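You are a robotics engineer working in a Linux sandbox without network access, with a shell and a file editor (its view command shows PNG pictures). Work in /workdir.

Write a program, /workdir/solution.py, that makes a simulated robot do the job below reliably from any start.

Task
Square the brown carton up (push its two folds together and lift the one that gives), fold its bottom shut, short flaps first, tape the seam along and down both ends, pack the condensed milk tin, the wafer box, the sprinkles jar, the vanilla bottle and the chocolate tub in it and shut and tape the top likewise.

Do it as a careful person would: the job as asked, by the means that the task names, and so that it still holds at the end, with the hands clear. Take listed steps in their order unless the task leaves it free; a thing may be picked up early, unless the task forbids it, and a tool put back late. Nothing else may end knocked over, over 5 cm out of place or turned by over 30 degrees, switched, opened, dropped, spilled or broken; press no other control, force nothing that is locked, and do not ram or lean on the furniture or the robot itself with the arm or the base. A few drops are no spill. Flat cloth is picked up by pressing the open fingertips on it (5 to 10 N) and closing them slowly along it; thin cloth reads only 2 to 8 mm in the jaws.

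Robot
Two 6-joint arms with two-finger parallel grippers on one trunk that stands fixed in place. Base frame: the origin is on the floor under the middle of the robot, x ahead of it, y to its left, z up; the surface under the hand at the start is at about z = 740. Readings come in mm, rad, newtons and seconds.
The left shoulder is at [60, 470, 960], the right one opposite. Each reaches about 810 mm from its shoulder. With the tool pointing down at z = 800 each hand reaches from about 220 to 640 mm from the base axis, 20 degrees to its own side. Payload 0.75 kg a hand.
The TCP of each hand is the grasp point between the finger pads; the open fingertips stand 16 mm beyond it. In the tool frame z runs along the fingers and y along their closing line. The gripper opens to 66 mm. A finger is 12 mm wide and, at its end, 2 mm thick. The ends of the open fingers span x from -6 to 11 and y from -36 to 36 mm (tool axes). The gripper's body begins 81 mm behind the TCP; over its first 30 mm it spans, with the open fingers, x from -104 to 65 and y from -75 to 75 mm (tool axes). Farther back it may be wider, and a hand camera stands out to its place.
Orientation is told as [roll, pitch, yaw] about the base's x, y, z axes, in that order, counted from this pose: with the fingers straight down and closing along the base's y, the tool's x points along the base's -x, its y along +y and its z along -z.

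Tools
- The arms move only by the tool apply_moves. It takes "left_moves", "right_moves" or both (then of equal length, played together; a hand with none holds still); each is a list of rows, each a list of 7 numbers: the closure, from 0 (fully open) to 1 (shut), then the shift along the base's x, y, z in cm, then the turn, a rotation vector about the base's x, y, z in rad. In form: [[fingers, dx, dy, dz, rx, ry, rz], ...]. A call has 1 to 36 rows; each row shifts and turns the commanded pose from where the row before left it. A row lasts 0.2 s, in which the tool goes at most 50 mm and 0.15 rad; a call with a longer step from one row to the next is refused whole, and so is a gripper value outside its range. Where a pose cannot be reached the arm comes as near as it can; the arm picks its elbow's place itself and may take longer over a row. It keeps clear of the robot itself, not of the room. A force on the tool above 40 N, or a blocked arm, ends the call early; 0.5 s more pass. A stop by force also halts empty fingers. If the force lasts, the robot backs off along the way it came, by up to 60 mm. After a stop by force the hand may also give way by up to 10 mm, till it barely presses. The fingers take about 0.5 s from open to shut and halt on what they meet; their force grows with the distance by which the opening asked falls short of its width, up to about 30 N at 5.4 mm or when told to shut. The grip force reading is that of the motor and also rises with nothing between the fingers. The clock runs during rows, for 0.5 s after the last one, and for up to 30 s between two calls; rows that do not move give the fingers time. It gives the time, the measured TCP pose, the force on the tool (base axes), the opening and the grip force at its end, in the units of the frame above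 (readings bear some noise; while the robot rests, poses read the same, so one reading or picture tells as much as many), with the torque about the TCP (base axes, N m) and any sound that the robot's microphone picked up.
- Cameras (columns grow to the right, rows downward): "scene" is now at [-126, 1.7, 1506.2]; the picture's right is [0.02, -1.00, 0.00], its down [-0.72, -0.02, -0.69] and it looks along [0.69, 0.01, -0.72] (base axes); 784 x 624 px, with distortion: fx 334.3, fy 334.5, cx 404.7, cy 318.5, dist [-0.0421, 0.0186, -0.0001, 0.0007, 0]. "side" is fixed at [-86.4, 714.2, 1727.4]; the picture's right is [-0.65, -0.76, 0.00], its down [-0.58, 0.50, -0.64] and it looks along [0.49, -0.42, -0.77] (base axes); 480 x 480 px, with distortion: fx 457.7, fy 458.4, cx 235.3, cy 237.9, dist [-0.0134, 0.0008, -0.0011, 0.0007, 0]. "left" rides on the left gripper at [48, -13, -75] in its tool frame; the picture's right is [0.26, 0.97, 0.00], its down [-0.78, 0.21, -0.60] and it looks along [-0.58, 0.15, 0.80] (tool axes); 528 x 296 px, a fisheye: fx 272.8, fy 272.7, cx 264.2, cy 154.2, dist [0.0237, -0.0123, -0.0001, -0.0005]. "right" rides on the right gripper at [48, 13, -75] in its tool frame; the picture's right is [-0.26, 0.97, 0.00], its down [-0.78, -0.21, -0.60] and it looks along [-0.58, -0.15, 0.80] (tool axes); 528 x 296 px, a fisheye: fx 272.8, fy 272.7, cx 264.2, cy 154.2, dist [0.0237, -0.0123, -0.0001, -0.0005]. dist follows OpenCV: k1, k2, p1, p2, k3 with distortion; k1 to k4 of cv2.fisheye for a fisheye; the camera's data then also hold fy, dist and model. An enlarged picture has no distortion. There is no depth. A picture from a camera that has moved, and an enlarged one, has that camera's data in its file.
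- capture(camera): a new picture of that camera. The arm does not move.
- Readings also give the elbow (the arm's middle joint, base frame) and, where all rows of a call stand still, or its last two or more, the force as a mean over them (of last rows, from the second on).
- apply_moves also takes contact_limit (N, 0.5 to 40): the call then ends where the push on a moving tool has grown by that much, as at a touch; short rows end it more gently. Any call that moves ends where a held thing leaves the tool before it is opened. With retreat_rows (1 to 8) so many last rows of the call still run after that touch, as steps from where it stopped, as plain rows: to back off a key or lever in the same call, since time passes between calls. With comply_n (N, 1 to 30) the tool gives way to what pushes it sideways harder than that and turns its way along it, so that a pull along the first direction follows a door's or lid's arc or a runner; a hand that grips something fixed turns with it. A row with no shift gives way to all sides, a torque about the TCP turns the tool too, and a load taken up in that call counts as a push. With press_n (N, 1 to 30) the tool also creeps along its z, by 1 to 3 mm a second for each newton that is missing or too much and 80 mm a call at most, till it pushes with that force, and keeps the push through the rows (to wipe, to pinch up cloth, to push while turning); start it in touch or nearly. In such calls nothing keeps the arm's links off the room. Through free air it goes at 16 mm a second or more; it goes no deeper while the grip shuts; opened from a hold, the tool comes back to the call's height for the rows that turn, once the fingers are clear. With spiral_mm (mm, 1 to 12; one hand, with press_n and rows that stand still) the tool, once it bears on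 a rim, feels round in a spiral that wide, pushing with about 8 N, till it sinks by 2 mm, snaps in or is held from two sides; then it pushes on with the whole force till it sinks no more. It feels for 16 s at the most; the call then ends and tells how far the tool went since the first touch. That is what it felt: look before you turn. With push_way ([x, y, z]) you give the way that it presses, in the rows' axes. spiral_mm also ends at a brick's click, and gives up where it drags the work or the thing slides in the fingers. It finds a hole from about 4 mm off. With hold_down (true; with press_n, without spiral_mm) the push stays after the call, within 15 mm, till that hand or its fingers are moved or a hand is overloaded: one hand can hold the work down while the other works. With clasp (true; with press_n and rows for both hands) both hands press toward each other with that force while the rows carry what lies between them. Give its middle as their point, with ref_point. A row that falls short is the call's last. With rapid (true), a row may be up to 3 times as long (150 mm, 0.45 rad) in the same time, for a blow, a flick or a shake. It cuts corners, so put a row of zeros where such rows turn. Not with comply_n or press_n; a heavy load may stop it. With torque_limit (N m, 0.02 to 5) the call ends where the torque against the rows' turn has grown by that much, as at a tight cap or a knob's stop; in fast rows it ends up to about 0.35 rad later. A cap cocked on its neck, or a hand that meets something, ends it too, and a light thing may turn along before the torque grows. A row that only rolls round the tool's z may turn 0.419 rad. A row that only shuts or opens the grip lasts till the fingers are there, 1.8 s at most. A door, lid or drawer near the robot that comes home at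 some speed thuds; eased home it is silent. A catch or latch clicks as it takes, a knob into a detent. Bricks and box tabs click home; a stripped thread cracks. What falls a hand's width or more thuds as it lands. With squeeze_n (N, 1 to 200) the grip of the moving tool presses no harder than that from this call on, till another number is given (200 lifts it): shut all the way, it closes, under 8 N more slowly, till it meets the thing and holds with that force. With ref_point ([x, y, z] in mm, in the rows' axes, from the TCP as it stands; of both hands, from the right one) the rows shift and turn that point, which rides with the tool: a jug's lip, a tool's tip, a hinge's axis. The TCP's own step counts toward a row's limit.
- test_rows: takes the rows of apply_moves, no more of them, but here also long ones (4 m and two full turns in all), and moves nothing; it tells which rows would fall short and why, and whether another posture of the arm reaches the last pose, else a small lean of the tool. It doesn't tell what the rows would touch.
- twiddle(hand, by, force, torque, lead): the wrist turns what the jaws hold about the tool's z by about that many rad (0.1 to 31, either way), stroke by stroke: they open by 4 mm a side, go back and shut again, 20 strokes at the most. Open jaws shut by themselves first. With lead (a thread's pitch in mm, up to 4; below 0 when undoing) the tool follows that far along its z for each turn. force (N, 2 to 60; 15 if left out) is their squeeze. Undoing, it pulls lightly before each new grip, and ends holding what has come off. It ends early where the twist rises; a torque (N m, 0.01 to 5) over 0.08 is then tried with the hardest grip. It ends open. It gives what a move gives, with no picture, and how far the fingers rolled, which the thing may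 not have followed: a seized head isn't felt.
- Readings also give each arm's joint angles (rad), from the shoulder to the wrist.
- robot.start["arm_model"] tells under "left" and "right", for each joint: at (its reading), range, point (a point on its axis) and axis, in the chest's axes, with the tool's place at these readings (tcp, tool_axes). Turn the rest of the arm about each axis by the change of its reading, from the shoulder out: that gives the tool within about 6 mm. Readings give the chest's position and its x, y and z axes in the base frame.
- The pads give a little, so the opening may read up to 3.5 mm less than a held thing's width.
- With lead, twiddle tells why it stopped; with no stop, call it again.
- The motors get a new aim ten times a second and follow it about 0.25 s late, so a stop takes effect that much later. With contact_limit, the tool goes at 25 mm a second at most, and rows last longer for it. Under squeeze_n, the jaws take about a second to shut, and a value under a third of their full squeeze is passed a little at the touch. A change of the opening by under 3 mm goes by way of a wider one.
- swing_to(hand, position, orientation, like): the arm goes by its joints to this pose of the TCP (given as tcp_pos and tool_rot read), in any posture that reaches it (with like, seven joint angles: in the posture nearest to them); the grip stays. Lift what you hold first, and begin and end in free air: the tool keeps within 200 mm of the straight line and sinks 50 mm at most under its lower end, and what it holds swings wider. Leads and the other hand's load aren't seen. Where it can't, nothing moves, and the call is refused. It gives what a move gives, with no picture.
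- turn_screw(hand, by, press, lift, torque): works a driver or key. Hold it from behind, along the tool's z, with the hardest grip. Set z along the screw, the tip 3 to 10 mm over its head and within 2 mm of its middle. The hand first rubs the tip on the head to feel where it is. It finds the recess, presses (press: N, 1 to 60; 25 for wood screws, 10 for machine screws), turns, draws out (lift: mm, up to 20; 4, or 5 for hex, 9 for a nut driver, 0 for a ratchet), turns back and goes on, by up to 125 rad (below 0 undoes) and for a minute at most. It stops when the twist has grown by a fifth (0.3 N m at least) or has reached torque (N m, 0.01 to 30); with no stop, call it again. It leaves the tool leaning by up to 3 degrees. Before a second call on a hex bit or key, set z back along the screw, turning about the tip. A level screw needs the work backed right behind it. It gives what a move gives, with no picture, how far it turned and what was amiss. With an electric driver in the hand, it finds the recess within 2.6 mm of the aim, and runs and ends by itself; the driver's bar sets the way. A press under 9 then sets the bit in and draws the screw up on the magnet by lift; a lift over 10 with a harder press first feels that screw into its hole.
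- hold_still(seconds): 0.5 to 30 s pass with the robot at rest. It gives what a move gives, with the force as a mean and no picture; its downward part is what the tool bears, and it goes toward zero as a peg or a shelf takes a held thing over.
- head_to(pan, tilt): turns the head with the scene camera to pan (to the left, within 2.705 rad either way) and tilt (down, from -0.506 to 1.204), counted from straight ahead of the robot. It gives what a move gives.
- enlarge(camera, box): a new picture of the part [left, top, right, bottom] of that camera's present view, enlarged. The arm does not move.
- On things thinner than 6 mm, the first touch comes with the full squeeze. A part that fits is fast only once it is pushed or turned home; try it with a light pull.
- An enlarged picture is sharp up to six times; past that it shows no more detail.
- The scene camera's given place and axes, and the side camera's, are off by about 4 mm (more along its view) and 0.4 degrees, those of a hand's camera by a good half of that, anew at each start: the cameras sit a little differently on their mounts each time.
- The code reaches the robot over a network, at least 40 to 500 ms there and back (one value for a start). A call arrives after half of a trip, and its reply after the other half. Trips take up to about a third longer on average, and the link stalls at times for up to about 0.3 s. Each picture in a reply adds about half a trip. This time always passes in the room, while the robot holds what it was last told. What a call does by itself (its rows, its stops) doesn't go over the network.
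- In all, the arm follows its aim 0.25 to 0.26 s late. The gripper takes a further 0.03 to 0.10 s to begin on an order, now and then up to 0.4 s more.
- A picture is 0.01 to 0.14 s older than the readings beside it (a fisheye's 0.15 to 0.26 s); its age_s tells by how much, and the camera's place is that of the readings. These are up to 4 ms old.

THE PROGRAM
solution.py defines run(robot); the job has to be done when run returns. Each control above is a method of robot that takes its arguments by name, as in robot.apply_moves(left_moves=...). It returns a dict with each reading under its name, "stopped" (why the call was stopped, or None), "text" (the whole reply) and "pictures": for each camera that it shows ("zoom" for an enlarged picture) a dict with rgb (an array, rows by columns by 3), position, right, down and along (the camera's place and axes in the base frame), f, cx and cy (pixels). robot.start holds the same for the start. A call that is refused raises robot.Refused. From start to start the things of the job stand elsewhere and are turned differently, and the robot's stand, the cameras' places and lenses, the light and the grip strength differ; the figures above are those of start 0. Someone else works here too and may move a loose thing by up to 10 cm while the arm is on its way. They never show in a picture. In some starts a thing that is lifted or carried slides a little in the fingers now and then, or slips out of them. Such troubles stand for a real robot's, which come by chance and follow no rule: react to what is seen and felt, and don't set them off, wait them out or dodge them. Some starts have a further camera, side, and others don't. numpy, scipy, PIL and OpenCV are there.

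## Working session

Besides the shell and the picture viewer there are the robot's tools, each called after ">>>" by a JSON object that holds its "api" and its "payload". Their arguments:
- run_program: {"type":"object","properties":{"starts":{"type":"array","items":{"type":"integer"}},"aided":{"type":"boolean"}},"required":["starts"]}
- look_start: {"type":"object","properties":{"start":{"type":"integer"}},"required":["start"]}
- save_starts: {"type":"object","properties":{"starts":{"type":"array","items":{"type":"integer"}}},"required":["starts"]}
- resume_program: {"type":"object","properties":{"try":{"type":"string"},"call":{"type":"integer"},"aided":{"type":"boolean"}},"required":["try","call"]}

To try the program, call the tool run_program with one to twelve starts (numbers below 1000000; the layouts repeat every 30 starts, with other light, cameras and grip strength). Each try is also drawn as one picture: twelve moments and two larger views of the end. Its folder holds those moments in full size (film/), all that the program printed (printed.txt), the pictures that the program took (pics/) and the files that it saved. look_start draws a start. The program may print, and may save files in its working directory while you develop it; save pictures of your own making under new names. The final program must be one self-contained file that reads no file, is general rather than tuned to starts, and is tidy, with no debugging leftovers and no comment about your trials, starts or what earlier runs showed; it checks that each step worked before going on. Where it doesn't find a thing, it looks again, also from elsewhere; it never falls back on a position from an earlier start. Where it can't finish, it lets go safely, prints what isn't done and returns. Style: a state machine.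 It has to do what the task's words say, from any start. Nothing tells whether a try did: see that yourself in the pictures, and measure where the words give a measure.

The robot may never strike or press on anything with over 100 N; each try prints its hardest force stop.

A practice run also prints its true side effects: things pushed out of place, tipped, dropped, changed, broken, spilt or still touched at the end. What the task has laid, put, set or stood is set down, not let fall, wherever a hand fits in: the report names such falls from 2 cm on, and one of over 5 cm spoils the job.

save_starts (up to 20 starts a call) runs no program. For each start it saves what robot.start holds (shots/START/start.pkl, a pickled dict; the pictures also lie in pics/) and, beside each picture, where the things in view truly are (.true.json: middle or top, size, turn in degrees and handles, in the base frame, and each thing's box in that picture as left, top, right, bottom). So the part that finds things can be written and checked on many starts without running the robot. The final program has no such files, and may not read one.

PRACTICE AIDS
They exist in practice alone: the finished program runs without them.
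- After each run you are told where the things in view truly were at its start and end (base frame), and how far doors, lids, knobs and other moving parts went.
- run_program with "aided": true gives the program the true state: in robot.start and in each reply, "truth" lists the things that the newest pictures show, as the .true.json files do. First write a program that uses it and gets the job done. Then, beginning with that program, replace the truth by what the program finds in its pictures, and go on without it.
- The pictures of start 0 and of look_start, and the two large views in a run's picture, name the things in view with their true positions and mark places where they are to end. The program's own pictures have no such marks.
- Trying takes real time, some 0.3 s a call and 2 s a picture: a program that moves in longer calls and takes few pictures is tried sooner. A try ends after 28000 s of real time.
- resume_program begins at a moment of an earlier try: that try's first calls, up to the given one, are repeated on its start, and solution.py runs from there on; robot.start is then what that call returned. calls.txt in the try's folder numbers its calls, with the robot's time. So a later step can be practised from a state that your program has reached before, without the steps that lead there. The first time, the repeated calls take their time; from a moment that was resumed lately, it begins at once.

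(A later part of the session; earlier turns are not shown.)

```bash
cd /workdir && cat src/p3.py src/p3b.py
```

```text
# ---------------------------------------------------------------- pictures

PLAN = np.stack(np.broadcast_arrays(np.arange(170.0, 780.0), np.arange(-720.0, 560.0)[:, None], TABLE), -1)


def blur(image, sigma):
    return cv2.GaussianBlur(image, (0, 0), max(sigma, 0.3))


class View:
    """A picture and the camera that took it."""

    def __init__(self, picture):
        self.rgb = np.asarray(picture['rgb'], np.uint8)
        self.size = np.array(self.rgb.shape[1::-1])
        self.place = np.array(picture['position'], float)
        u, _, vt = np.linalg.svd(np.column_stack([picture['right'], picture['down'], picture['along']]))
        self.axes = u @ vt
        self.focal, self.middle = np.array([picture['f'], picture.get('fy', picture['f'])]), np.array([picture['cx'], picture['cy']])
        self.angles = self.radii = None
        if picture.get('model') == 'fisheye':
            self.angles = np.linspace(0, 1.4, 300)
            self.radii = self.angles * np.polyval([*picture['dist'][::-1], 1], self.angles ** 2)

    def moved(self, step):
        """The view after a small shift and turn of its camera, in the camera's own axes."""
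        view = copy.copy(self)
        view.place, view.axes = self.place + self.axes @ step[:3], self.axes @ rotation(step[3:])
        return view

    def carried(self, old, new):
        """The view after the hand with the camera has gone from one pose to another."""
        view, R = copy.copy(self), new[1] @ old[1].T
        view.place, view.axes = new[0] + R @ (self.place - old[0]), R @ self.axes
        return view

    def project(self, P):
        local = (P - self.place) @ self.axes
        xy = local[..., :2] / np.maximum(local[..., 2:], 1e-3)
        if self.angles is not None:
            r = norm(xy)[..., None] + 1e-9
            xy = xy * np.interp(np.arctan(r), self.angles, self.radii) / r
        return xy * self.focal + self.middle

    def on_level(self, pixels, z):
        """Where the rays through pixels meet a height."""
        xy = (pixels - self.middle) / self.focal
        if self.angles is not None:
            r = norm(xy)[..., None] + 1e-9
            xy = xy * np.tan(np.interp(r, self.radii, self.angles)) / r
        rays = xy @ self.axes[:, :2].T + self.axes[:, 2]
        return self.place + rays * ((z - self.place[2]) / rays[..., 2])[..., None]

    @staticmethod
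    def read(image, pixels):
        flat = np.clip(pixels, -9, 9999).reshape(-1, 2).astype(np.float32)
        values = cv2.remap(image, np.resize(flat, (len(flat) // 256 + 1, 256, 2)), None, cv2.INTER_LINEAR)
        return values.reshape(-1, *image.shape[2:])[:len(flat)].reshape(*pixels.shape[:-1], *image.shape[2:])

    def sample(self, image, P):
        """What an image of this view shows at points, and whether they are in it."""
        pixels = self.project(P)
        return self.read(image, pixels), ((pixels > 0) & (pixels < self.size - 1)).all(-1)

    def scale(self, point):
        """Pixels per mm at a point."""
        return self.focal[0] / norm(point - self.place)


def grain(rgb):
    """The fine pattern of a picture, whatever its light."""
    light = np.log(rgb[..., 1:].mean(-1, dtype=np.float32) + 8)
    detail = blur(light, 1.3) - blur(light, 6)
    return detail / np.sqrt(blur(detail * detail, 8) + 0.008 ** 2)


class TableMap:
    """The table from above as the scene camera sees it. The hands' cameras are located by its grain."""

    def __init__(self, views, surface):
        self.surface = surface
        total, weight = np.zeros((2, *surface.shape[:2]), np.float32)
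        for view in views:
            rgb, seen = view.sample(blur(view.rgb, 0.6), surface)
            inner = cv2.erode(seen.astype(np.uint8), np.ones((25, 25), np.uint8))
            total += grain(rgb) * inner
            weight += inner
        self.grain, self.seen = total / np.maximum(weight, 1), weight > 0

    def matches(self, view, reach, half):
        """Pairs of points: where the view puts a patch of the table, and where the map has it."""
        rgb, seen = view.sample(blur(view.rgb, 0.4), self.surface)
        rays = self.surface - view.place
        seen &= self.seen & (rgb[..., 0] > rgb[..., 2] + 18.0) & (norm(rays[..., :2]) < -2 * rays[..., 2])
        usable = cv2.blur(seen.astype(np.float32), (2 * half + 9,) * 2) > 0.995
        pattern, wide, pairs = grain(rgb), half + reach, []
        for i, j in np.argwhere(usable[wide:-wide - 1:18, wide:-wide - 1:18]) * 18 + wide:
            fit = cv2.matchTemplate(self.grain[i - wide:i + wide + 1, j - wide:j + wide + 1],
                                    pattern[i - half:i + half + 1, j - half:j + half + 1], cv2.TM_CCOEFF_NORMED)
            a, b = np.unravel_index(fit.argmax(), fit.shape)
            if fit[a, b] > 0.5 and 0 < min(a, b) and max(a, b) < 2 * reach:
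                s = fit[a - 1:a + 2, b - 1:b + 2]
                twist = (s[2, 2] + s[0, 0] - s[2, 0] - s[0, 2]) / 4
                bend = np.array([[s[1, 0] + s[1, 2] - 2 * s[1, 1], twist], [twist, s[0, 1] + s[2, 1] - 2 * s[1, 1]]])
                if np.linalg.eigvalsh(bend)[1] < -0.006:
                    rest = np.linalg.solve(bend, [s[1, 0] - s[1, 2], s[0, 1] - s[2, 1]]) / 2
                    pairs.append([self.surface[i, j], self.surface[i + a - reach, j + b - reach] + [*np.clip(rest, -1, 1), 0]])
        return np.array(pairs)

    def landmarks(self, view):
        """Pixels of a view and the points of the table that they show; None if too few agree."""
        for reach, half, tolerance in ((55, 22, 3.0), (8, 18, 1.2)):
            pairs = self.matches(view, reach, half)
            if len(pairs) >= 12:
                pairs = pairs[cv2.findHomography(pairs[:, 0, :2], pairs[:, 1, :2], cv2.RANSAC, tolerance)[1].ravel() > 0]
            if len(pairs) < 12:
                return None
            pixels, points = view.project(pairs[:, 0]), pairs[:, 1]
            spread = np.repeat([20, 0.1], 3)
            fit = least_squares(lambda x: np.r_[(view.moved(x * spread).on_level(pixels, points[:, 2]) - points).ravel(), x],
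                                np.zeros(6), loss='soft_l1', f_scale=0.5)
            view = view.moved(fit.x * spread)
        return pixels, points


def calibrate(scene, shots):
    """From shots (side, joint readings, view, pixels, table points): the errors of the cameras' mounts, the joints and the shoulders' seats."""
    spread = np.r_[3, 3, 5, [0.006] * 3, ([2.5] * 3 + [0.004] * 3 + [0.04] * 6 + [2.5] * 3 + [0.005] * 3) * 2]

    def parts(x):
        x = (x * spread).reshape(7, 6)
        seats = {side: (seat[:3], rotation(seat[3:])) for side, seat in zip(SIDES, x[3::3])}
        return dict(zip(SIDES, x[1::3]), scene=x[0]), dict(zip(SIDES, x[2::3])), seats

    def misses(x):
        mounts, offsets, seats = parts(x)
        found, true_scene = [x], scene.moved(mounts['scene'])
        for side, q, view, pixels, points in shots:
            view = view.moved(mounts[side]).carried(forward(side, q, NOMINAL), forward(side, q + offsets[side], seats[side]))
            miss = view.on_level(pixels, points[:, 2]) - true_scene.on_level(scene.project(points), points[:, 2])
            found.append(1.3 * miss[::len(miss) // 30 + 1, :2].ravel())
        return np.concatenate(found)

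    fit = least_squares(misses, least_squares(misses, np.zeros(len(spread)), max_nfev=4).x, loss='soft_l1', max_nfev=20)
    return *parts(fit.x), np.median(np.abs(fit.fun))


# ---------------------------------------------------------------- finding things

def lines(ends, spacing):
    """Points along straight lines, and their directions."""
    found = []
    for a, b in np.array(ends, float):
        n = max(int(norm(b - a) / spacing), 1)
        found += [(a + (k + 0.5) / n * (b - a), unit(b - a)) for k in range(n)]
    return np.array(found)


def arc(centre, radius, span=180, spacing=7):
    """Points along a level circle, so far to both sides of the x axis, and their directions."""
    n = int(np.radians(2 * span) * radius / spacing)
    angles = (np.arange(n) + 0.5) / n * 2 * span - span
    return np.stack([centre + radius * heading(angles), heading(angles + 90)], 1)


def ring(points):
    return list(zip(points, np.roll(points, 1, 0)))


def drum(centre, radius, half, eye):
    """The edges that an eye sees of a cylinder along the z axis."""
    ray = eye - centre
    span, R = np.degrees(np.arccos(min(radius / norm(ray * LEVEL), 0.9))), turn(Z, bearing(ray))
    rims = [arc(s * half * Z, radius, 180 if s * ray[2] > half else span, 4) for s in (1, -1)]
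    sides = lines([(radius * heading(s * span) - half * Z, radius * heading(s * span) + half * Z) for s in (1, -1)], 4)
    return np.vstack(rims + [sides]) @ R.T + [centre, 0 * Z]


class Sight:
    """A view prepared for finding things: its colours, its edges, and what may stand in the way."""

    def __init__(self, view, screens):
        self.view, self.screens = view, screens
        logs = np.log(blur(view.rgb.astype(np.float32), 1.3 if view.angles is None else 0.8) + 10)
        light, red, yellow = logs.mean(-1), logs[..., 0] - logs[..., 1], logs[..., 1] - logs[..., 2]
        wooden = (red > 0.05) & (red < 0.4) & (yellow > 0.15) & (yellow < 0.55)
        wooden |= not wooden.any()
        self.tones, self.warmth = np.dstack([light - np.median(light[wooden]), red, yellow]), np.percentile((red + yellow)[wooden], 80)
        features = np.dstack([light, 3 * (red - 0.6 * yellow), yellow]) * np.float32(60)
        dx, dy = (cv2.Sobel(features, -1, *order, scale=1 / 8) for order in ((1, 0), (0, 1)))
        xx, yy, xy = (dx * dx).sum(-1), (dy * dy).sum(-1), (dx * dy).sum(-1)
        energy = xx + yy + 1e-6
        crest = (energy / cv2.dilate(energy, np.ones((3, 3), np.uint8))) ** 2
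        self.edges = np.dstack([yy - xx, -2 * xy]) * (crest / (energy + 2.5 * np.median(energy) + 0.1))[..., None]
        self.blurred, self.masks = {}, {}

    def shows(self, P, more=()):
        pixels = self.view.project(P)
        seen = ((pixels > 2) & (pixels < self.view.size - 3)).all(-1)
        for screen in (*more, *self.screens):
            seen[seen] = ~screen.hides(self.view.place, P[seen])
        return seen

    def colour(self, name):
        """Which pixels have a colour."""
        if name not in self.masks:
            self.masks = {name: self.colours()[name].astype(np.float32)}
        return self.masks[name]

    def colours(self):
        light, red, yellow = np.moveaxis(self.tones, -1, 0)
        glaring = self.view.rgb[..., 0] > 243
        return {'silver': (light > -0.5) & (abs(red - 0.01) < 0.1) & (abs(yellow - 0.05) < 0.15),
                'black': (light < -0.35) & (abs(red - 0.02) < 0.13) & (abs(yellow - 0.03) < 0.17),
                'blue': (red < -0.15) & (yellow < -0.08),
                'green': (red < -0.15) & (yellow > 0.1),
                'lime': (light > -0.5) & (red < 0.04) & (yellow > 0.2),
                'wood': (light > -0.8) & (red < 0.45) & (yellow > 0.12) & (yellow < 0.58)
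                & ((red > 0.05 + 0.25 * yellow) & (red + yellow > 0.52 * self.warmth) | glaring),
                'pink': (red > 0.22) & (yellow < 0.03),
                'yellow': (light > -0.35) & (yellow - red > 0.33) & (red > -0.08)}

    def agreement(self, pixels, ways, sigma):
        """How well the picture's edges, blurred over so many pixels, run along given directions at given pixels."""
        level = int(np.clip(np.round(2 * np.log2(sigma)), 0, 7))
        if level not in self.blurred:
            self.blurred[level] = np.int16(blur(self.edges, 2 ** (level / 2)) * np.float32(1000 * np.hypot(1, 2 ** (level / 2))))
        field, (u, v) = self.view.read(self.blurred[level], pixels) / 1000, np.moveaxis(unit(ways + 1e-9), -1, 0)
        return np.clip(field[..., 0] * (u * u - v * v) + field[..., 1] * 2 * u * v, -0.2, 1.1)

    def match(self, shape, poses, reach):
        """How well the edges of a shape, which may be off by a reach, are seen at each of some poses (x, y, yaw) on the table."""
        places = poses * LEVEL + TABLE * Z
        return self.match_in_space(shape, places, turn(Z, poses[:, 2]), reach * self.view.scale(places.mean(0) + shape[:, 0].mean(0)))

    def match_in_space(self, shape, places, axes, sigma):
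        if len(places) > 500:
            return np.concatenate([self.match_in_space(shape, places[k:k + 500], axes[k:k + 500], sigma) for k in range(0, len(places), 500)])
        R = np.swapaxes(axes, 1, 2)
        P = places[:, None] + shape[:, 0] @ R
        pixels = self.view.project(P)
        ways = self.view.project(P + shape[:, 1] @ R) - pixels
        weights = norm(ways) + 1e-6
        return (self.agreement(pixels, ways, sigma) * weights).sum(1) / weights.sum(1)


def grid(*axes):
    return np.stack(np.meshgrid(*axes, indexing='ij'), -1).reshape(-1, len(axes)).astype(float)


def climb(rate, pose, step, twist):
    """The best pose nearby and its rating, sought in ever finer steps; twist is the turn that goes with a shift of 1 mm."""
    steps = grid(range(-2, 3), range(-2, 3), range(-2, 3) if twist else [0]) * [1, 1, twist]
    while True:
        ratings = rate(pose + step * steps, step)
        pose, step = pose + step * steps[ratings.argmax()], step / 2
        if step < 0.3:
            return ratings.max(), pose


def peaks(poses, ratings, number, apart):
    """The best poses that lie apart from each other."""
    found, ratings = [], ratings.copy()
    while len(found) < number and ratings.max() > 0:
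        found.append(poses[ratings.argmax()])
        ratings[norm((poses - found[-1]) * LEVEL) < apart] = 0
    return found


def tinted(sights, colour, points, poses):
    """For poses of a thing: the share of some of its points that are seen in a colour, and how much of them each sight shows."""
    P = (poses * LEVEL + TABLE * Z)[:, None] + points @ np.swapaxes(turn(Z, poses[:, 2]), 1, 2)
    seen = np.array([sight.shows(P[:, 0]) for sight in sights]) * [[1.0 + (sight.view.angles is None)] for sight in sights]
    shares = [sight.view.sample(sight.colour(colour), P)[0].mean(1) for sight in sights]
    return (shares * seen).sum(0) / (seen.sum(0) + 0.3), seen


def good_shape(kind):
    """The edges of a good; a round one faces the camera with its x axis."""
    top, (lid, thick) = kind.height * Z, kind.lid
    if not kind.radius:
        feet = np.array([[1, 1, 0], [1, -1, 0], [-1, -1, 0], [-1, 1, 0]]) * [*kind.half, 0]
        return np.vstack([lines(ring(feet + top), 6), lines(list(zip(feet, feet + top)), 16)])
    shoulder = top - (thick + 2.5 * (kind.radius - lid)) * Z
    sides = [(s * lid * Y + top, s * lid * Y + top - thick * Z) for s in (1, -1)] + [(s * kind.radius * Y, s * kind.radius * Y + shoulder) for s in (1, -1)]
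    return np.vstack([arc(top, lid, spacing=4), arc(top - thick * Z, lid, 70), arc(0 * Z, kind.radius, 60, 12), lines(sides, 10)])


def find_upright(sights, kind, spots):
    """The best rating and pose of a standing thing among some spots of the table."""
    shape, star = good_shape(kind), np.vstack([0 * X, heading(np.arange(0, 360, 60))])
    top, beside = kind.height * Z + 0.7 * kind.lid[0] * star, kind.height * Z + (kind.lid[0] + 16) * star
    best = 0.0, 0 * Z
    for spot in peaks(spots, tinted(sights, kind.colour, top, spots)[0] - 0.8 * tinted(sights, kind.colour, beside, spots)[0] - 0.1, 8, 18):
        seen = tinted(sights, kind.colour, top, spot[None])[1][:, 0]

        def rate(poses, reach):
            total = 0
            for sight, weight in zip(sights, seen):
                if weight:
                    facing = np.column_stack([poses[:, :2], bearing((sight.view.place - poses).T)])
                    total += weight * sight.match(shape, facing if kind.radius else poses, reach)
            return total / seen.sum()

        span = np.arange(-12, 13, 2 if kind.radius else 3)
        poses = spot + grid(span, span, [0] if kind.radius else range(0, 180, 9))
        ratings = rate(poses, 1.3 if kind.radius else 2.5) * tinted(sights, kind.colour, top, poses)[0]
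        rating, pose = climb(rate, poses[ratings.argmax()], 1.3, 0 if kind.radius else 2)
        rating *= tinted(sights, kind.colour, top, pose[None])[0][0]
        if rating > best[0]:
            best = rating, pose
    return best


def find_good(sights, name, spots, floor=TABLE):
    """The best rating and place of a standing good."""
    rating, pose = find_upright(sights, GOODS[name]._replace(height=GOODS[name].height + floor - TABLE), spots)
    return rating, Good.standing(name, *pose, floor)


def find_fallen(sights, name, spots, floor=TABLE):
    """The best rating and place of a good that lies on its side."""
    kind, found = GOODS[name], []
    if not kind.radius:
        for (wide, high), roll in ((kind.half, 90), (kind.half[::-1], 0)):
            rating, pose = find_upright(sights, kind._replace(half=(kind.height / 2, wide), height=2 * high + floor - TABLE, lid=(wide, 0)), spots)
            found.append((rating, Good(name, [*pose[:2], floor + high], turn(Z, pose[2]) @ turn(Y, 90) @ turn(Z, roll))))
        return max(found, key=lambda choice: choice[0])
    (lid, thick), top, middle = kind.lid, kind.height / 2, (kind.radius + floor - TABLE) * Z
    neck = thick + 2.5 * (kind.radius - lid)
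    marks = middle + (top - thick / 2) * X + lid * np.array([lean(Y, 180 + angle) for angle in (-25, 0, 25)])

    def rate(poses, reach):
        share, seen = tinted(sights, kind.colour, marks, poses)
        axes, total = turn(Z, poses[:, 2].mean()) @ turn(Y, 90), 0
        for sight, weight in zip(sights, seen):
            eye = (sight.view.place - poses.mean(0) * LEVEL - TABLE * Z - middle) @ axes
            shape = np.vstack([drum(-neck / 2 * Z, kind.radius, top - neck / 2, eye), drum((top - thick / 2) * Z, lid, thick / 2, eye)])
            if weight.any():
                total = total + weight * sight.match(shape[::2] @ turn(Y, -90) + [middle, 0 * Z], poses, reach)
        return (0.6 + 0.4 * share) * total / (seen.sum(0) + 0.3)

    rounds = [spots + yaw * Z for yaw in range(0, 360, 12)]
    for pose in peaks(np.vstack(rounds), np.concatenate([rate(poses, 3) for poses in rounds]) + 1, 6, 6):
        found += [climb(rate, pose + yaw * Z, 2, 2) for yaw in (0, 180)]
    rating, pose = max(found, key=lambda choice: choice[0])
    return rating, Good(name, [*pose[:2], floor + kind.radius], turn(Z, pose[2]) @ turn(Y, 90))


def find_marked(sights, colour, marks, shape, yaws):
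    """The best rating and pose of a thing whose origin and some more marks show in a colour."""
    spots, best = grid(range(220, 720, 6), range(-700, 200, 6), [0]), (0.0, None)
    for spot in peaks(spots, tinted(sights, colour, marks, spots)[0] - 0.3, 10, 30):
        sight = max(sights, key=lambda sight: sight.shows(spot + TABLE * Z + 150 * heading(np.arange(0, 360, 10))).sum())
        poses = spot + grid(range(-15, 16, 5), range(-15, 16, 5), yaws)
        found = climb(lambda poses, reach: sight.match(shape, poses, reach), poses[sight.match(shape, poses, 4).argmax()], 2.5, 0.4)
        best = max(best, found, key=lambda choice: choice[0])
    return best


def gun_shape():
    """The edges of the lying tape gun, counted from the middle of its roll."""
    hub, tail = 54 * Z, [((-295, 25, z), (-295, 43, z)) for z in (15, 44)]
    handle = np.array([((-288, y, z), (-172, y, z)) for y, z in ((24, 44), (45, 17))] + tail) - Gun.ROLL
    return np.vstack([arc(hub, Gun.ROLL_RADIUS), arc(hub, 38), arc(56 * Z - Gun.ROLL, 12, spacing=4), lines(handle, 7)])


def find_gun(sights):
    rating, pose = find_marked(sights, 'green', 54 * Z + 26 * heading(np.arange(0, 360, 45)), gun_shape(), range(-60, 61, 3))
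    return rating, rating and Gun.by_roll(pose)


def fit_held_gun(sights, p, R):
    """How the gun sits in the hand that stands at a pose: the rating, and the roller's place in tool axes with the angle of the hold."""
    def poses(slips):
        axes = R @ Gun.hold(48).T @ Rotation.from_rotvec(slips[:, 3:] / [70, 190, 190]).as_matrix()
        return p + np.einsum('nij,nj->ni', axes, slips[:, :3] - Gun.HANDLE), axes

    def rate(slips, reach):
        (places, axes), total = poses(slips), 0
        for sight in sights:
            eye = (sight.view.place - places.mean(0)) @ axes.mean(0)
            for shape in (drum(0 * Z, 12.5, 25, eye), drum(Gun.ROLL, Gun.ROLL_RADIUS, 24.5, eye)):
                total += sight.match_in_space(shape, places, axes, reach * sight.view.scale(places.mean(0))) / (2 * len(sights))
        return total

    slips = grid(range(-20, 21, 4), [0], [0], [0], range(-60, 61, 4), range(-28, 29, 4))
    steps = grid(*[(-1, 0, 1)] * 6)
    steps[:, 4:] += steps[:, [2, 1]] * [1, -1]
    for reach in (4, 3, 3, 2, 2, 1, 1, 0.5):
        ratings = rate(slips, reach)
        best = slips[ratings.argmax()]
        slips = best + 0.7 * reach * steps
    place = poses(best[None])[0]
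    return ratings.max(), ((place[0] - p) @ R, 48 - np.degrees(best[4] / 190))


def find_flat_carton(sights):
    """Finds the flat carton by the avocado printed on it and by its outline."""
    logo = 85 * X
    outer = [[-102, -130, 7], [50, -130, 12], [251, -130, 12], [251, 130, 12], [50, 130, 12], [-102, 130, 7]]
    shape = lines(ring(outer - logo) + [([50, 58 * s, 12] - logo, [50, 130 * s, 12] - logo) for s in (1, -1)], 10)
    rating, pose = find_marked(sights, 'lime', 12 * Z + 13 * heading(np.arange(0, 360, 45)), shape, range(-150, -29, 2))
    return rating, rating and Carton.lying(*(pose + turn(Z, pose[2]) @ (SHORT / 2 * X - logo))[:2], pose[2])


def board_edges(carton):
    """Points along the edges of all boards of a carton, their directions, and the number of each one's board."""
    square = np.array([[1, 1, 1], [-1, 1, 1], [-1, -1, 1], [1, -1, 1]]) * [9, 5, 1]
    local = lines(ring(square) + ring(square * [1, 1, -1]), 1) / [[9, 5, 1], [1, 1, 1]]
    boards = carton.solids()
    edges = [np.stack([board.centre + local[:, 0] * board.half @ board.axes.T, local[:, 1] @ board.axes.T], 1) for board in boards]
    return np.vstack(edges), np.repeat(range(len(boards)), len(local)), boards


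def fit_carton(sights, carton, reach, corners, play):
    """The rating and the carton that suits the pictures best: within a reach, with one of some corners, each flap within its play."""
    def shapes(carton, boards):
        edges, numbers, solids = board_edges(carton)
        edges = edges[np.isin(numbers, boards)]
        local = (edges - [carton.centre * LEVEL + TABLE * Z, 0 * Z]) @ turn(Z, carton.yaw)
        return [local[sight.shows(edges[:, 0], solids)] for sight in sights]

    def rate(found, poses, reach):
        return sum((len(shape) * (sight.match(shape, poses, reach) - 0.08) for sight, shape in zip(sights, found) if len(shape)), np.zeros(len(poses)))

    def shifted(carton, boards, reach):
        found, step = shapes(carton, boards), min(reach / 2, 4) if reach < 50 else 6
        span = np.arange(-reach, reach + 1, step)
        poses = carton.pose + grid(span, span, span[abs(span) < 8 * step] / 2)
        rating, pose = climb(lambda poses, reach: rate(found, poses, reach), poses[rate([shape[::3] for shape in found], poses, step).argmax()], step / 2, 0.5)
        return rating, carton.moved(pose)

    def bent(carton, k, angles, reach):
        choices = [carton.folded({k: angle}) for angle in angles]
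        return max(choices, key=lambda one: rate(shapes(one, [4 + k]), one.pose[None], reach)[0] - 0.05 * abs(one.flaps[k] - carton.flaps[k]))

    sure = [k for k in range(12) if not 4 <= k < 8 or play[k - 4] < 12]
    carton = max((shifted(carton.sheared(corner), sure, reach) for corner in corners), key=lambda choice: choice[0])[1]
    for k in np.flatnonzero(play):
        carton = bent(carton, k, carton.flaps[k] + np.arange(-play[k], play[k] + 1, 2.5), 1.5)
    corners = [corner for corner in carton.corner + np.arange(-3, 3.1, 1.5) if min(corners) <= corner <= max(corners)]
    rating, carton = max((shifted(carton.sheared(corner), range(12), 3) for corner in corners), key=lambda choice: choice[0])
    return 0.08 + rating / max(sum(map(len, shapes(carton, range(12)))), 1), carton


def large(mask, area):
    """The parts of a mask that are larger than an area."""
    labels = ndimage.label(mask, np.ones((3, 3)))[0]
    return mask & (np.bincount(labels.ravel()) > area)[labels]


class Room:
    """How high everything else on the table stands. Space is free where a camera sees the bare table through it.

    What stands at the back, where no camera looks from behind, is taken to be tall and to lean back like a leaflet."""

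    CELL, LOW = 6.0, np.array([190.0, -720.0, TABLE + 3])

    def __init__(self, sights, flat, known):
        cells = np.moveaxis(np.indices((99, 214, 21)), 0, -1) * self.CELL + self.LOW
        bare, covered = np.zeros((2, *cells.shape[:3]), np.float32)
        for sight in sights:
            sight.blurred.clear()
            votes = self.votes(sight, flat, known)
            votes = np.array([sight.view.sample(votes, row)[0] for row in cells])
            bare += votes[..., 0]
            covered += votes[..., 1]
        vacant = np.min([solid.distance(cells[..., 3, :]) for solid in known], 0) < 8
        footprint = ndimage.binary_fill_holes(ndimage.binary_closing((covered[..., 1] > 0.5 + 1.5 * bare[..., 1]) & ~vacant, iterations=2))
        footprint = large(ndimage.binary_opening(footprint & ~vacant, iterations=2), 40)
        taken = (bare < 0.5 + 0.1 * covered) & (covered > 0.5)
        standing = np.logical_and.accumulate(taken | (cells[..., 2] < TABLE + 36), -1) & footprint[..., None]
        overhang = taken & (covered > 3.5) & (ndimage.binary_dilation(footprint, iterations=2) & ~vacant)[..., None]
        self.height = self.CELL * ((standing | overhang) * np.arange(1, 22)).max(-1)
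        self.height[footprint & np.roll(footprint, 5, 0) & (cells[..., 0, 0] > 660)] = 330
        labels = ndimage.label(footprint)[0]
        behind = footprint & ~np.isin(labels, labels[:55])
        self.height = np.where(ndimage.binary_dilation(behind, iterations=2), np.minimum(2.1 * self.CELL * np.cumsum(behind, 0), 330), self.height)
        edge = np.flatnonzero(np.r_[True, (bare[1:17, :, 0] < 0.5).mean(1) > 0.4])[-1] + 1
        footprint[:edge], self.height[:edge + 3] = True, 0
        self.elbow_room = self.CELL * (ndimage.distance_transform_edt(~footprint) - 0.5)
        self.field = self.CELL * (ndimage.distance_transform_edt(self.CELL * np.arange(70) >= self.height[..., None]).astype(np.float32) - 0.5)

    @staticmethod
    def votes(sight, flat, known):
        """For each pixel: whether it shows the bare table, and whether it shows something unknown."""
        def full(mask):
            return cv2.resize(mask.astype(np.uint8), light.shape[::-1], interpolation=cv2.INTER_NEAREST) > 0

        view, light = sight.view, np.ascontiguousarray(sight.tones[..., 0])
        ground = view.on_level(2 * np.indices(view.size // 2).T + 0.5, TABLE)
        rough = cv2.morphologyEx(light, cv2.MORPH_GRADIENT, np.ones((5, 5), np.uint8)) > 0.13
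        bare = large((sight.colour('wood') > 0) & ~ndimage.binary_dilation(rough, iterations=2), 60) | full(flat.hides(view.place, ground))
        counts = full(sight.shows(ground, known))
        if view.angles is not None:
            counts &= ~ndimage.binary_dilation(light < -1.0, iterations=6)
        return np.dstack([counts & bare, counts & ~bare & full(ground[..., 0] > 225)]).astype(np.float32)

    def distance(self, P):
        return ndimage.map_coordinates(self.field, np.moveaxis((P - self.LOW) / self.CELL, -1, 0), order=1, mode='nearest')

    def bare_around(self, P):
        """How far around some points the table is bare."""
        return ndimage.map_coordinates(self.elbow_room, ((np.atleast_2d(P) - self.LOW) / self.CELL).T[:2], order=1)

    def solids(self):
        return [self]
```

```bash
cd /workdir && cat src/p3z.py src/p4.py
```

```text
# ---------------------------------------------------------------- the eyes

# Postures in which a hand's camera sees the table from many sides, the hand staying high above it.
OUTLOOKS = np.radians([[2, 20, 88, 52, 74, 117], [37, 33, 79, 46, 47, 95], [65, 29, 67, -9, 85, 97], [43, 26, 76, -15, 69, 36],
                       [67, -13, 125, -42, 60, -112], [77, 14, 94, -44, 74, -117], [42, 39, 53, -22, 62, -128], [20, 27, 72, -1, 82, -124]])
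STRIPS = ((120, 560), (-180, 320), (-500, 80), (-740, -260))
ANYWHERE = grid(range(200, 740, 6), range(-340, 400, 6), [0])


def corners(low, high):
    return np.array(list(itertools.product(*zip(low, high))), float)


def padded(solid, by):
    return Solid(solid.centre, solid.half + by, solid.axes, solid.radius)


class Eyes:
    """Takes pictures and finds the things in them."""

    def __init__(self, robot, arms):
        self.robot, self.arms = robot, arms
        self.mounts = {camera: np.zeros(6) for camera in ('scene', *SIDES)}
        self.scene = self.room = None

    def aim(self):
        self.robot.head_to(pan=0.0, tilt=0.9)
        self.scene = View(self.robot.capture(camera='scene')['pictures']['scene'])

    def zoom(self, points):
        """An enlarged view of the scene camera that holds some points."""
        pixels = self.scene.project(points)
        box = np.clip([pixels.min(0) - 6, pixels.max(0) + 6], 0, self.scene.size).astype(int).ravel().tolist()
        return View(self.robot.enlarge(camera='scene', box=box)['pictures']['zoom'])

    def strips(self):
        """Enlarged views that together hold the table."""
        return [self.zoom(corners((190, low, TABLE), (730, high, TABLE + 90))) for low, high in STRIPS]

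    def shot(self, side):
        """A hand, its joint readings and the view of its camera."""
        self.arms.last = self.robot.hold_still(seconds=0.5)
        return side, self.arms.joints(side) - self.arms[side].offset, View(self.robot.capture(camera=side)['pictures'][side])

    def head_sight(self, view, screens=()):
        return Sight(view.moved(self.mounts['scene']), [*screens, TRUNK[0], *map(self.arms.body, SIDES)])

    def hand_sight(self, side, reading, view, screens=()):
        p, R = forward(side, reading + self.arms[side].offset)[:2]
        fingers = hand_balls(side, self.arms.opening(side))[len(PALM) + 1:]
        view = view.moved(self.mounts[side]).carried(forward(side, reading, NOMINAL), (p, R))
        return Sight(view, [*screens, Balls(p + fingers[:, :3] @ R.T, fingers[:, 3])])

    def survey(self, shots):
        """Calibrate the arms by the hands' shots, map the room, and find the carton, the tape gun and the goods."""
        views = self.strips()
        rating, flat = find_flat_carton([self.head_sight(view) for view in views])
        if rating < 0.2:
            raise Trouble('the flat carton is not to be seen')
        u, v = (PLAN - lying_point(flat, 0, 0, 0)) @ flat.a, (PLAN - flat.centre) @ flat.c
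        table = TableMap(views, PLAN + (np.interp(u, [-100, 50], [7, 12.3]) * (abs(u - 75) < 177) * (abs(v) < 131))[..., None] * Z)
        marked = [(*shot, *marks) for shot in shots for marks in [table.landmarks(shot[2])] if marks]
        mounts, offsets, seats, miss = calibrate(self.scene, marked)
        if miss > 1.2 or min(sum(shot[0] == side for shot in marked) for side in SIDES) < 5:
            raise Trouble('the cameras do not agree on where the hands are')
        self.mounts = mounts
        for side in SIDES:
            self.arms[side].calibrate(offsets[side], seats[side])
        from_head = [self.head_sight(view) for view in views]
        sights = from_head + [self.hand_sight(*shot) for shot in shots]
        found = {name: find_good(sights, name, ANYWHERE) for name in GOODS}
        found['tape gun'] = find_gun(from_head)
        for name, (rating, _) in found.items():
            if rating < 0.13:
                raise Trouble(f'the {name} is not to be seen')
        gun, goods = found['tape gun'][1], {name: found[name][1] for name in GOODS}
        known = [padded(solid, 4) for solid in gun.solids() + [good.solid() for good in goods.values()]]
        self.room = Room(sights, Solid(flat.centre, [180, 8, 135], flat.axes), known)
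        return flat, gun, goods

    def carton(self, expected, reach, corners, play, screens):
        """The carton as it is seen, near where it is expected."""
        points = np.vstack([board_edges(expected.sheared(corner))[0][::7, 0] for corner in (min(corners), max(corners))])
        view = self.zoom(np.vstack([points + (reach + 12) * way for way in (X, -X, Y, -Y, 3 * Z)]))
        rating, carton = fit_carton([self.head_sight(view, screens)], expected, reach, corners, play)
        if rating < 0.15:
            raise Trouble('the carton is not as expected')
        return carton

    def gun(self, expected):
        view = self.zoom(expected.at(corners((-390, -110, 0), (110, 210, 30))))
        rating, gun = find_gun([self.head_sight(view)])
        if rating < 0.35:
            raise Trouble('the tape gun is not to be seen')
        return gun

    def gun_at_hand(self, gun):
        """Tells whether the camera of the right hand, above the handle, sees the tape gun where it was."""
        sight, shape, foot = self.hand_sight(*self.shot('right')), gun_shape(), gun.at(Gun.ROLL) - Gun.HALF_WIDTH * Z
        shape = shape[sight.shows(foot + shape[:, 0] @ gun.axes.T)]
        rating, pose = climb(lambda poses, reach: sight.match(shape, poses, reach), np.r_[foot[:2], gun.yaw], 2, 0.4)
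        return rating > 0.25 and norm(pose[:2] - foot[:2]) < 6

    def held_gun(self):
        """How the tape gun sits in the right hand, as the scene camera and that of the left hand see it."""
        p, R = self.arms.pose('right')
        roll = p + R @ Gun.hold(52).T @ (Gun.ROLL - Gun.HANDLE)
        sights = [self.hand_sight(*self.shot('left')), self.head_sight(self.zoom(corners(roll - 130, roll + 100)))]
        rating, hold = fit_held_gun(sights, p, R)
        print('   hold', round(rating, 2), Gun.hold(52) @ hold[0] + Gun.HANDLE, round(hold[1]), end='')  #D
        if rating < 0.26:
            raise Trouble('the tape gun does not sit well in the hand')
        return hold

    def is_taped(self, carton):
        """Tells whether tape is seen all along the seam and down the near end."""
        sight = self.head_sight(self.zoom(board_edges(carton)[0][:, 0]))
        line = np.array([carton.at(a, 0, BOARD) for a in range(-92, 93, 8)] + [carton.at(-LONG / 2 - BOARD, 0, -c) for c in (10, 18, 26, 34)])
        warmth = {b: sight.view.sample(sight.tones, line + b * carton.b)[0][:, 1:].sum(1) for b in (-45, -8, 8, 45)}
        more = (warmth[-8] + warmth[8] - warmth[-45] - warmth[45]) / 2
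        print('   tape seen', '%.2f' % more[:-4].min(), (100 * more[-4:]).astype(int), sight.shows(line).mean().round(2))  #D
        return bool((more > 0.2).all())

    def again(self, sight, good):
        """A good where it was or, if it has been moved, on the table around there; None if it is not to be seen."""
        spots = good.centre * LEVEL + grid(range(-124, 125, 4), range(-124, 125, 4), [0])
        close = norm(spots - good.centre * LEVEL) < 7
        near, far = ((find_good if good.stands else find_fallen)([sight], good.name, spots[chosen])
                     for chosen in (close, close | (self.room.bare_around(spots) > 5)))
        print('   again', good.name, '%.2f %.2f' % (near[0], far[0]), file=open('log.txt', 'a'))  #D
        return near[1] if near[0] > max(0.1, 0.6 * far[0]) else far[1] if far[0] > 0.22 else None

    def goods(self, goods, screens):
        """The goods as the scene camera sees them now; one that is hidden stays where it was last seen."""
        centres = np.array([good.centre for good in goods.values()])
        sight = self.head_sight(self.zoom(corners(centres.min(0) - [130, 130, 45], centres.max(0) + [130, 130, 45])), screens)
        return {name: self.again(sight, good) or good for name, good in goods.items()}

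    def at_hand(self, side, good):
        """A good as the camera of the hand above it sees it, or None."""
        return self.again(self.hand_sight(*self.shot(side)), good)

    def in_carton(self, good):
        """A good that has just been packed, as the camera of the right hand sees it, or None."""
        spots = good.centre * LEVEL + grid(range(-16, 17, 4), range(-16, 17, 4), [0])
        rating, seen = find_good([self.hand_sight(*self.shot('right'))], good.name, spots, FLOOR)
        print('   packed %.2f' % rating, (seen.centre - good.centre)[:2], end='')  #D
        return seen if rating > 0.08 else None

    def anywhere(self, name, shots, carton, others):
        """A good, standing or lying, on the table or in the carton, as the head and the hands' shots show it, or None."""
        screens = carton.solids() + others
        sights = [self.head_sight(view, screens) for view in self.strips()] + [self.hand_sight(*shot, screens) for shot in shots]
        spots = grid(range(180, 760, 6), range(-560, 500, 6), [0])
        spots = spots[np.min([solid.distance(spots + (TABLE + 30) * Z) for solid in screens], 0) > 12]
        inside = (np.abs((spots - carton.centre) @ carton.axes)[:, :2] < [LONG / 2, SHORT / 2]).all(1) & (carton.c[2] > 0.5)
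        places = (spots[~inside & (self.room.distance(spots + (TABLE + 20) * Z) > 0)], TABLE), (spots[inside], FLOOR)
        found = [find(sights, name, *place) for find in (find_good, find_fallen) for place in places if len(place[0])]
        print('   anywhere', *['%.2f %s' % (r, g.centre) for r, g in found])  #D
        rating, good = max(found, key=lambda choice: choice[0])
        return good if rating > 0.13 else None


# ---------------------------------------------------------------- strokes

ROLLING_YAW = -65


def lying_point(carton, u, v, z):
    """A point over the table, from the middle of a lying carton's lowest wall: u toward its right fold and v toward its top."""
    return (carton.centre + (u - SHORT / 2 * cos(carton.corner)) * carton.a - v * carton.c) * LEVEL + (TABLE + z) * Z


def squaring_strokes(carton, height):
    """For each hand the phases of opening a flat carton; the right fingertip meets its fold at a height."""
    def left(u, z, tilt=24):
        return placed(lying_point(carton, u, -43, z), tool_axes(lean(carton.a, tilt) - 0.15 * carton.c, -carton.a), TIP_EDGE)

    def right(u, z):
        return placed(lying_point(carton, u, -43, z), tool_axes(lean(-carton.a, 23) - 0.2 * carton.c, carton.a), TIP_EDGE)

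    def opened(corner):
        slide, push = np.interp(corner, [40, 85], [0, 60]), np.interp(corner, [10, 28, 50], [14, 5, 1])
        radius, tilt = SHORT - np.interp(corner, [20, 50], [0, 1.5]), np.interp(corner, [40, 90], [24, 45])
        extra = np.interp(corner, [20, 50], [height - 10, 0])
        return (left(slide - LONG / 2 + push - BOARD * sin(corner), 10 * sin(tilt), tilt),
                right(slide + LONG / 2 + radius * cos(corner) - push, BOARD + extra + radius * sin(corner)))

    down = [(left(-111, 70), right(260, 80)), (left(-111, 15), right(260, 20)), (left(-110, 3), right(260, height)), (left(-105, 3), right(254, height))]
    phases = {
        'down': down,
        'push': [(left(-86, 3), right(236, height))] + [opened(corner) for corner in (4, 8, 12)],
        'lift': [opened(corner) for corner in range(16, 41, 4)],
        'open': [opened(corner) for corner in range(44, 97, 4)],
        'ease': [opened(corner) for corner in range(88, 39, -8)],
        'off': [(left(-85, 70, 30), right(250, 130)), (left(-100, 200, 30), right(275, 200))],
        'lower': [opened(corner) for corner in (32, 24, 16, 8, 2)] + down[::-1],
    }
    return {name: dict(zip(SIDES, map(list, zip(*poses)))) for name, poses in phases.items()}


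def joined(phases, *names):
    """For each hand one stroke through some phases, or through all."""
    return {side: sum((phases[name][side] for name in names or phases), []) for side in SIDES}


def standing_stroke(tube, target, swivel):
    """For the right hand the way to pinch an opened carton's upper flap, carry it upright and set it down."""
    def onto(depth, pitch, height):
        R = tool_axes(-tube.c * cos(pitch) - Z * sin(pitch), tube.a) @ turn(Y, -swivel)
        return placed(tube.flap(BACK, 0, FLAP - depth, height, -5), R)

    pinch = [onto(-4, 48, 60), onto(3, 48, 0), onto(27, 36, -6), onto(45, 20, 0)]
    down = [placed(target.flap(BACK, 0, FLAP - 45, along=-5) + height * Z, turn(target.a, tilt) @ leaning(-target.a, swivel))
            for height, tilt in ((35, 10), (15, 5), (0, 2))]
    (p, R), half = pinch[-1], blend(pinch[-1], down[0], 0.4)
    return pinch + [(p + [20, 0, 130], turn(tube.a, 10) @ R), (half[0] * LEVEL + 1010 * Z, half[1])] + down


def finger(point, R, toward):
    """The pose of the open hand that brings to a point the tip of the finger on one side."""
    return (*placed(point, R, [5, np.sign(R[:, 1] @ toward) * 33, 16]), 0)


def clasping(side, centre, yaw, roll, pitch, push):
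    """The pose of a hand that pushes so far into an end wall, rolled about the fingers and pitched down by a share."""
    sign = 1 if side == 'left' else -1
    line = heading(yaw if side == 'left' else ROLLING_YAW)
    R = turn(line, roll) @ tool_axes(sign * line, -sign * Z)
    upper = np.sign(R[2, 1]) if pitch else 0
    point = centre - sign * heading(yaw) * (LONG / 2 + BOARD - push) + 33 * abs(upper) * Z
    return (*placed(point, turn(np.cross(Z, sign * line), pitch * (28 if side == 'left' else 45)) @ R, [5, 33 * upper, 16]), 0)


def centring_strokes(carton, target):
    """For each hand the way to clasp the end walls, shift the carton over the table and let go."""
    roll = 90 if carton.far_flaps else -90
    start, end = (place.centre + 12.5 * np.sign(roll) * Z for place in (carton, target))
    keys = [(start + 110 * Z, carton.yaw, -30), (start, carton.yaw, -20), (start, carton.yaw, 10),
            (end, target.yaw, 10), (end, target.yaw, -20), (end + 110 * Z, target.yaw, -35)]
    return {side: [clasping(side, centre, yaw, roll, 1, push) for centre, yaw, push in keys] for side in SIDES}


def flipping_strokes(carton, target):
    """For each hand the ways to clasp the end walls, lift, roll the carton over, set it down and let go."""
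    middle, yaw = (carton.centre + target.centre) / 2 * LEVEL + [-15, 50, 950], ROLLING_YAW
    start, end = carton.centre - 12.5 * Z, target.centre + 12.5 * Z
    phases = {
        'down': [(start + 110 * Z, carton.yaw, -90, 1, -30), (start, carton.yaw, -90, 1, -20)],
        'clasp': [(start, carton.yaw, -90, 1, 10)],
        'lift': [(start + 50 * Z, (carton.yaw + yaw) / 2, -90, 0.75, 10), (middle, yaw, -90, 0, 10)],
        'roll': [(middle, yaw, roll, 0, 10) for roll in range(-60, 91, 30)],
        'lower': [(end + 90 * Z, (target.yaw + yaw) / 2, 90, 0.75, 10), (end + 25 * Z, target.yaw, 90, 1, 10), (end, target.yaw, 90, 1, 10)],
        'loose': [(end, target.yaw, 90, 1, -20)],
        'off': [(end + 90 * Z, target.yaw, 90, 1, -35)],
    }
    return {name: {side: [clasping(side, *key) for key in keys] for side in SIDES} for name, keys in phases.items()}


def taping_pose(carton, hold, a, c, slant):
    """The tool pose that brings the gun's roller to a point in the plane of the seam, the handle slanting ahead of upright."""
    x, (roller, angle) = -Z * cos(slant) + carton.a * sin(slant), hold
    return placed(carton.at(a, -3, c), np.column_stack([x, np.cross(-carton.b, x), -carton.b]) @ Gun.hold(angle), roller)


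def tip_on_flap(carton, k, R, angle, radius, off, along=0.0):
    return placed(carton.flap(k, angle, radius, off, along), R)


def flap_axes(carton, k, swivel, tilt, roll):
    return leaning(turn(Z, swivel) @ -carton.wall(k)[1], tilt, roll)


def spreading_strokes(carton, flaps):
    """With shut fingers, from inside the carton, each hand bends a flap outward so far that it stays out of the way."""
    hands = {NEAR: (0, 35, 0), FAR: (0, 18, 90), BACK: (40, 38, 180), FRONT: (0, 18, 90)}
    keys = [(0, 120, -32), (0, 50, -30)] + [(angle, 52, np.interp(angle, [-70, -15], [-2, -16])) for angle in range(-15, -131, -15)]
    keys += [(-130, 52, -2), (-90, 52, -14), (-60, 70, -40)]
    return {side: [tip_on_flap(carton, k, flap_axes(carton, k, *hands[k]), *key, -60 * (k >= BACK)) for key in keys] for side, k in zip(SIDES, flaps)}


def raising_strokes(carton, flaps):
    """With shut fingers, from under its edge, each hand brings a spread flap up."""
    hands, strokes = {NEAR: (0, 40, 0), FAR: (-20, 35, -90), BACK: (40, 40, 180), FRONT: (-10, 35, 0)}, {}
    for side, k in zip(SIDES, flaps):
        rest = carton.flaps[k]
        keys = [(rest, 125, -50), (rest, 110, 20), (rest, 62, 22)]
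        keys += [(angle, 60, np.interp(angle, [-60, 0], [16, 3])) for angle in np.linspace(rest + 15, 20, 7)] + [(0, 62, 35), (0, 120, 45)]
        strokes[side] = [tip_on_flap(carton, k, flap_axes(carton, k, *hands[k]), *key, -60 * (k >= BACK)) for key in keys]
    return strokes


def sliding_strokes(carton, target, solids):
    """The places a flat carton passes on its way to a target, and the stroke of each hand that presses on it and drags it there."""
    def places(bulge):
        return [Carton.lying(*(carton.centre + t * (target.centre - carton.centre) + bulge * sin(180 * t))[:2],
                             carton.yaw + t * (target.yaw - carton.yaw)) for t in np.linspace(0, 1, 5)]

    def room(way):
        return min(solid.distance(outline(place)).min() for solid in solids for place in way[1:-1])

    way = max((places(np.array([x, y, 0])) for x in (0, -20) for y in (0, 15, 30)), key=lambda way: min(room(way), 8))
    spots = {'left': [(u, v, tilt) for tilt in (15, 22, 30, 38) for u, v in ((-60, 0), (-75, -40), (-75, -95))],
             'right': [(u, v, tilt) for tilt in (10, 20) for u, v in ((95, 0), (95, 40), (130, 0))]}
    strokes = {}
    for side in SIDES:
        for u, v, tilt in spots[side]:
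            points = [lying_point(place, u, v, 10 if side == 'left' else 13) for place in way]
            R = leaning(points[0] - SHOULDER[side], tilt)
            R = tool_axes(R[:, 2], -X) if side == 'right' else R
            strokes[side] = [placed(point, R) for point in [points[0] + 100 * Z, points[0] + 18 * Z] + points + [points[-1] + 100 * Z]]
            if ease(side, strokes[side])[0] > 15:
                break
    return way, strokes


def outline(carton):
    """Points all over a flat carton."""
    return np.array([lying_point(carton, u, v, 6) for u in np.linspace(-100, 250, 15) for v in np.linspace(-130, 130, 11)])


# The TCP and the tool axes in a good's own axes, the turn with which the hand comes onto the good, and its opening.
Grip = namedtuple('Grip', 'point axes skew opening tilt')


def manners(good, most):
    """Tilts of the hand and, for a box, turns against its sides that the closing jaws take out; the plainest first."""
    skews = [(0, 0)] if good.kind.radius else list(itertools.product((0, 13, -13, 26, -26), (0, 10, -10)))
    found = [(tilt, *skew) for tilt in (0, 5, 10, 15, 22, 30, 40, 50, 60, 68) if tilt <= most for skew in skews]
    return sorted(found, key=lambda manner: np.abs(manner) @ [1, 1.2, 2.5])


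def grips(good, tilt, swivel, cant):
    ways = range(0, 360, 15) if good.kind.radius else (0, 180)
    for way, roll in itertools.product(ways, (0, 180) if tilt else (0,)):
        axes = leaning(heading(way), tilt, roll)
        point = (good.kind.height / 2 - good.kind.depth) * Z - 3 * axes[:, 0]
        point = point if good.stands else -8 * axes[:, 2] - 3 * axes[:, 0]
        yield Grip(point, axes, turn(Z, swivel) @ turn(X, cant), min(good.kind.width + 22 + abs(swivel) + abs(cant), 66), tilt)


def grip_pose(good, grip):
    return good.centre + good.axes @ grip.point, good.axes @ grip.axes


def taking_stroke(good, grip):
    p, R = grip_pose(good, grip)
    coming = good.axes @ grip.skew @ grip.axes
    return [(p - 50 * coming[:, 2] + 10 * Z, coming), (p, coming), (p + 20 * Z - 3 * coming[:, 2], coming)]


def setting_stroke(good, grip, height=60):
    p, R = grip_pose(good, grip)
    return [(p + height * Z, R), (p + 15 * Z, R), (p, R)]


def held_balls(good, grip):
    """A gripped good as balls in tool axes."""
    kind = good.kind
    radius = kind.radius or kind.half[1]
    centres = np.array([[x * (kind.half[0] - kind.half[1]), 0, z * (kind.height / 2 - radius + 4)] for x in (-1, 1) for z in (-1, 0, 1)])
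    return np.column_stack([(centres - grip.point) @ grip.axes, np.full(len(centres), radius + 2)])


def hand_room(side, pose, solids, opening):
    local = hand_balls(side, opening)
    return Balls(pose[0] + local[:, :3] @ pose[1].T, local[:, 3]).clearance(solids)


def gap(good, solids):
    """The least distance of a good's sides from solids."""
    around = heading(np.arange(7.5, 360, 15))
    rim = around * good.kind.radius + np.clip(1.7 * around, -1, 1) * [*good.kind.half, 0]
    points = good.centre + np.vstack([rim + z * good.kind.height * Z for z in (-0.4, 0, 0.5)]) @ good.axes.T
    return min([solid.distance(points).min() for solid in solids], default=np.inf)
```

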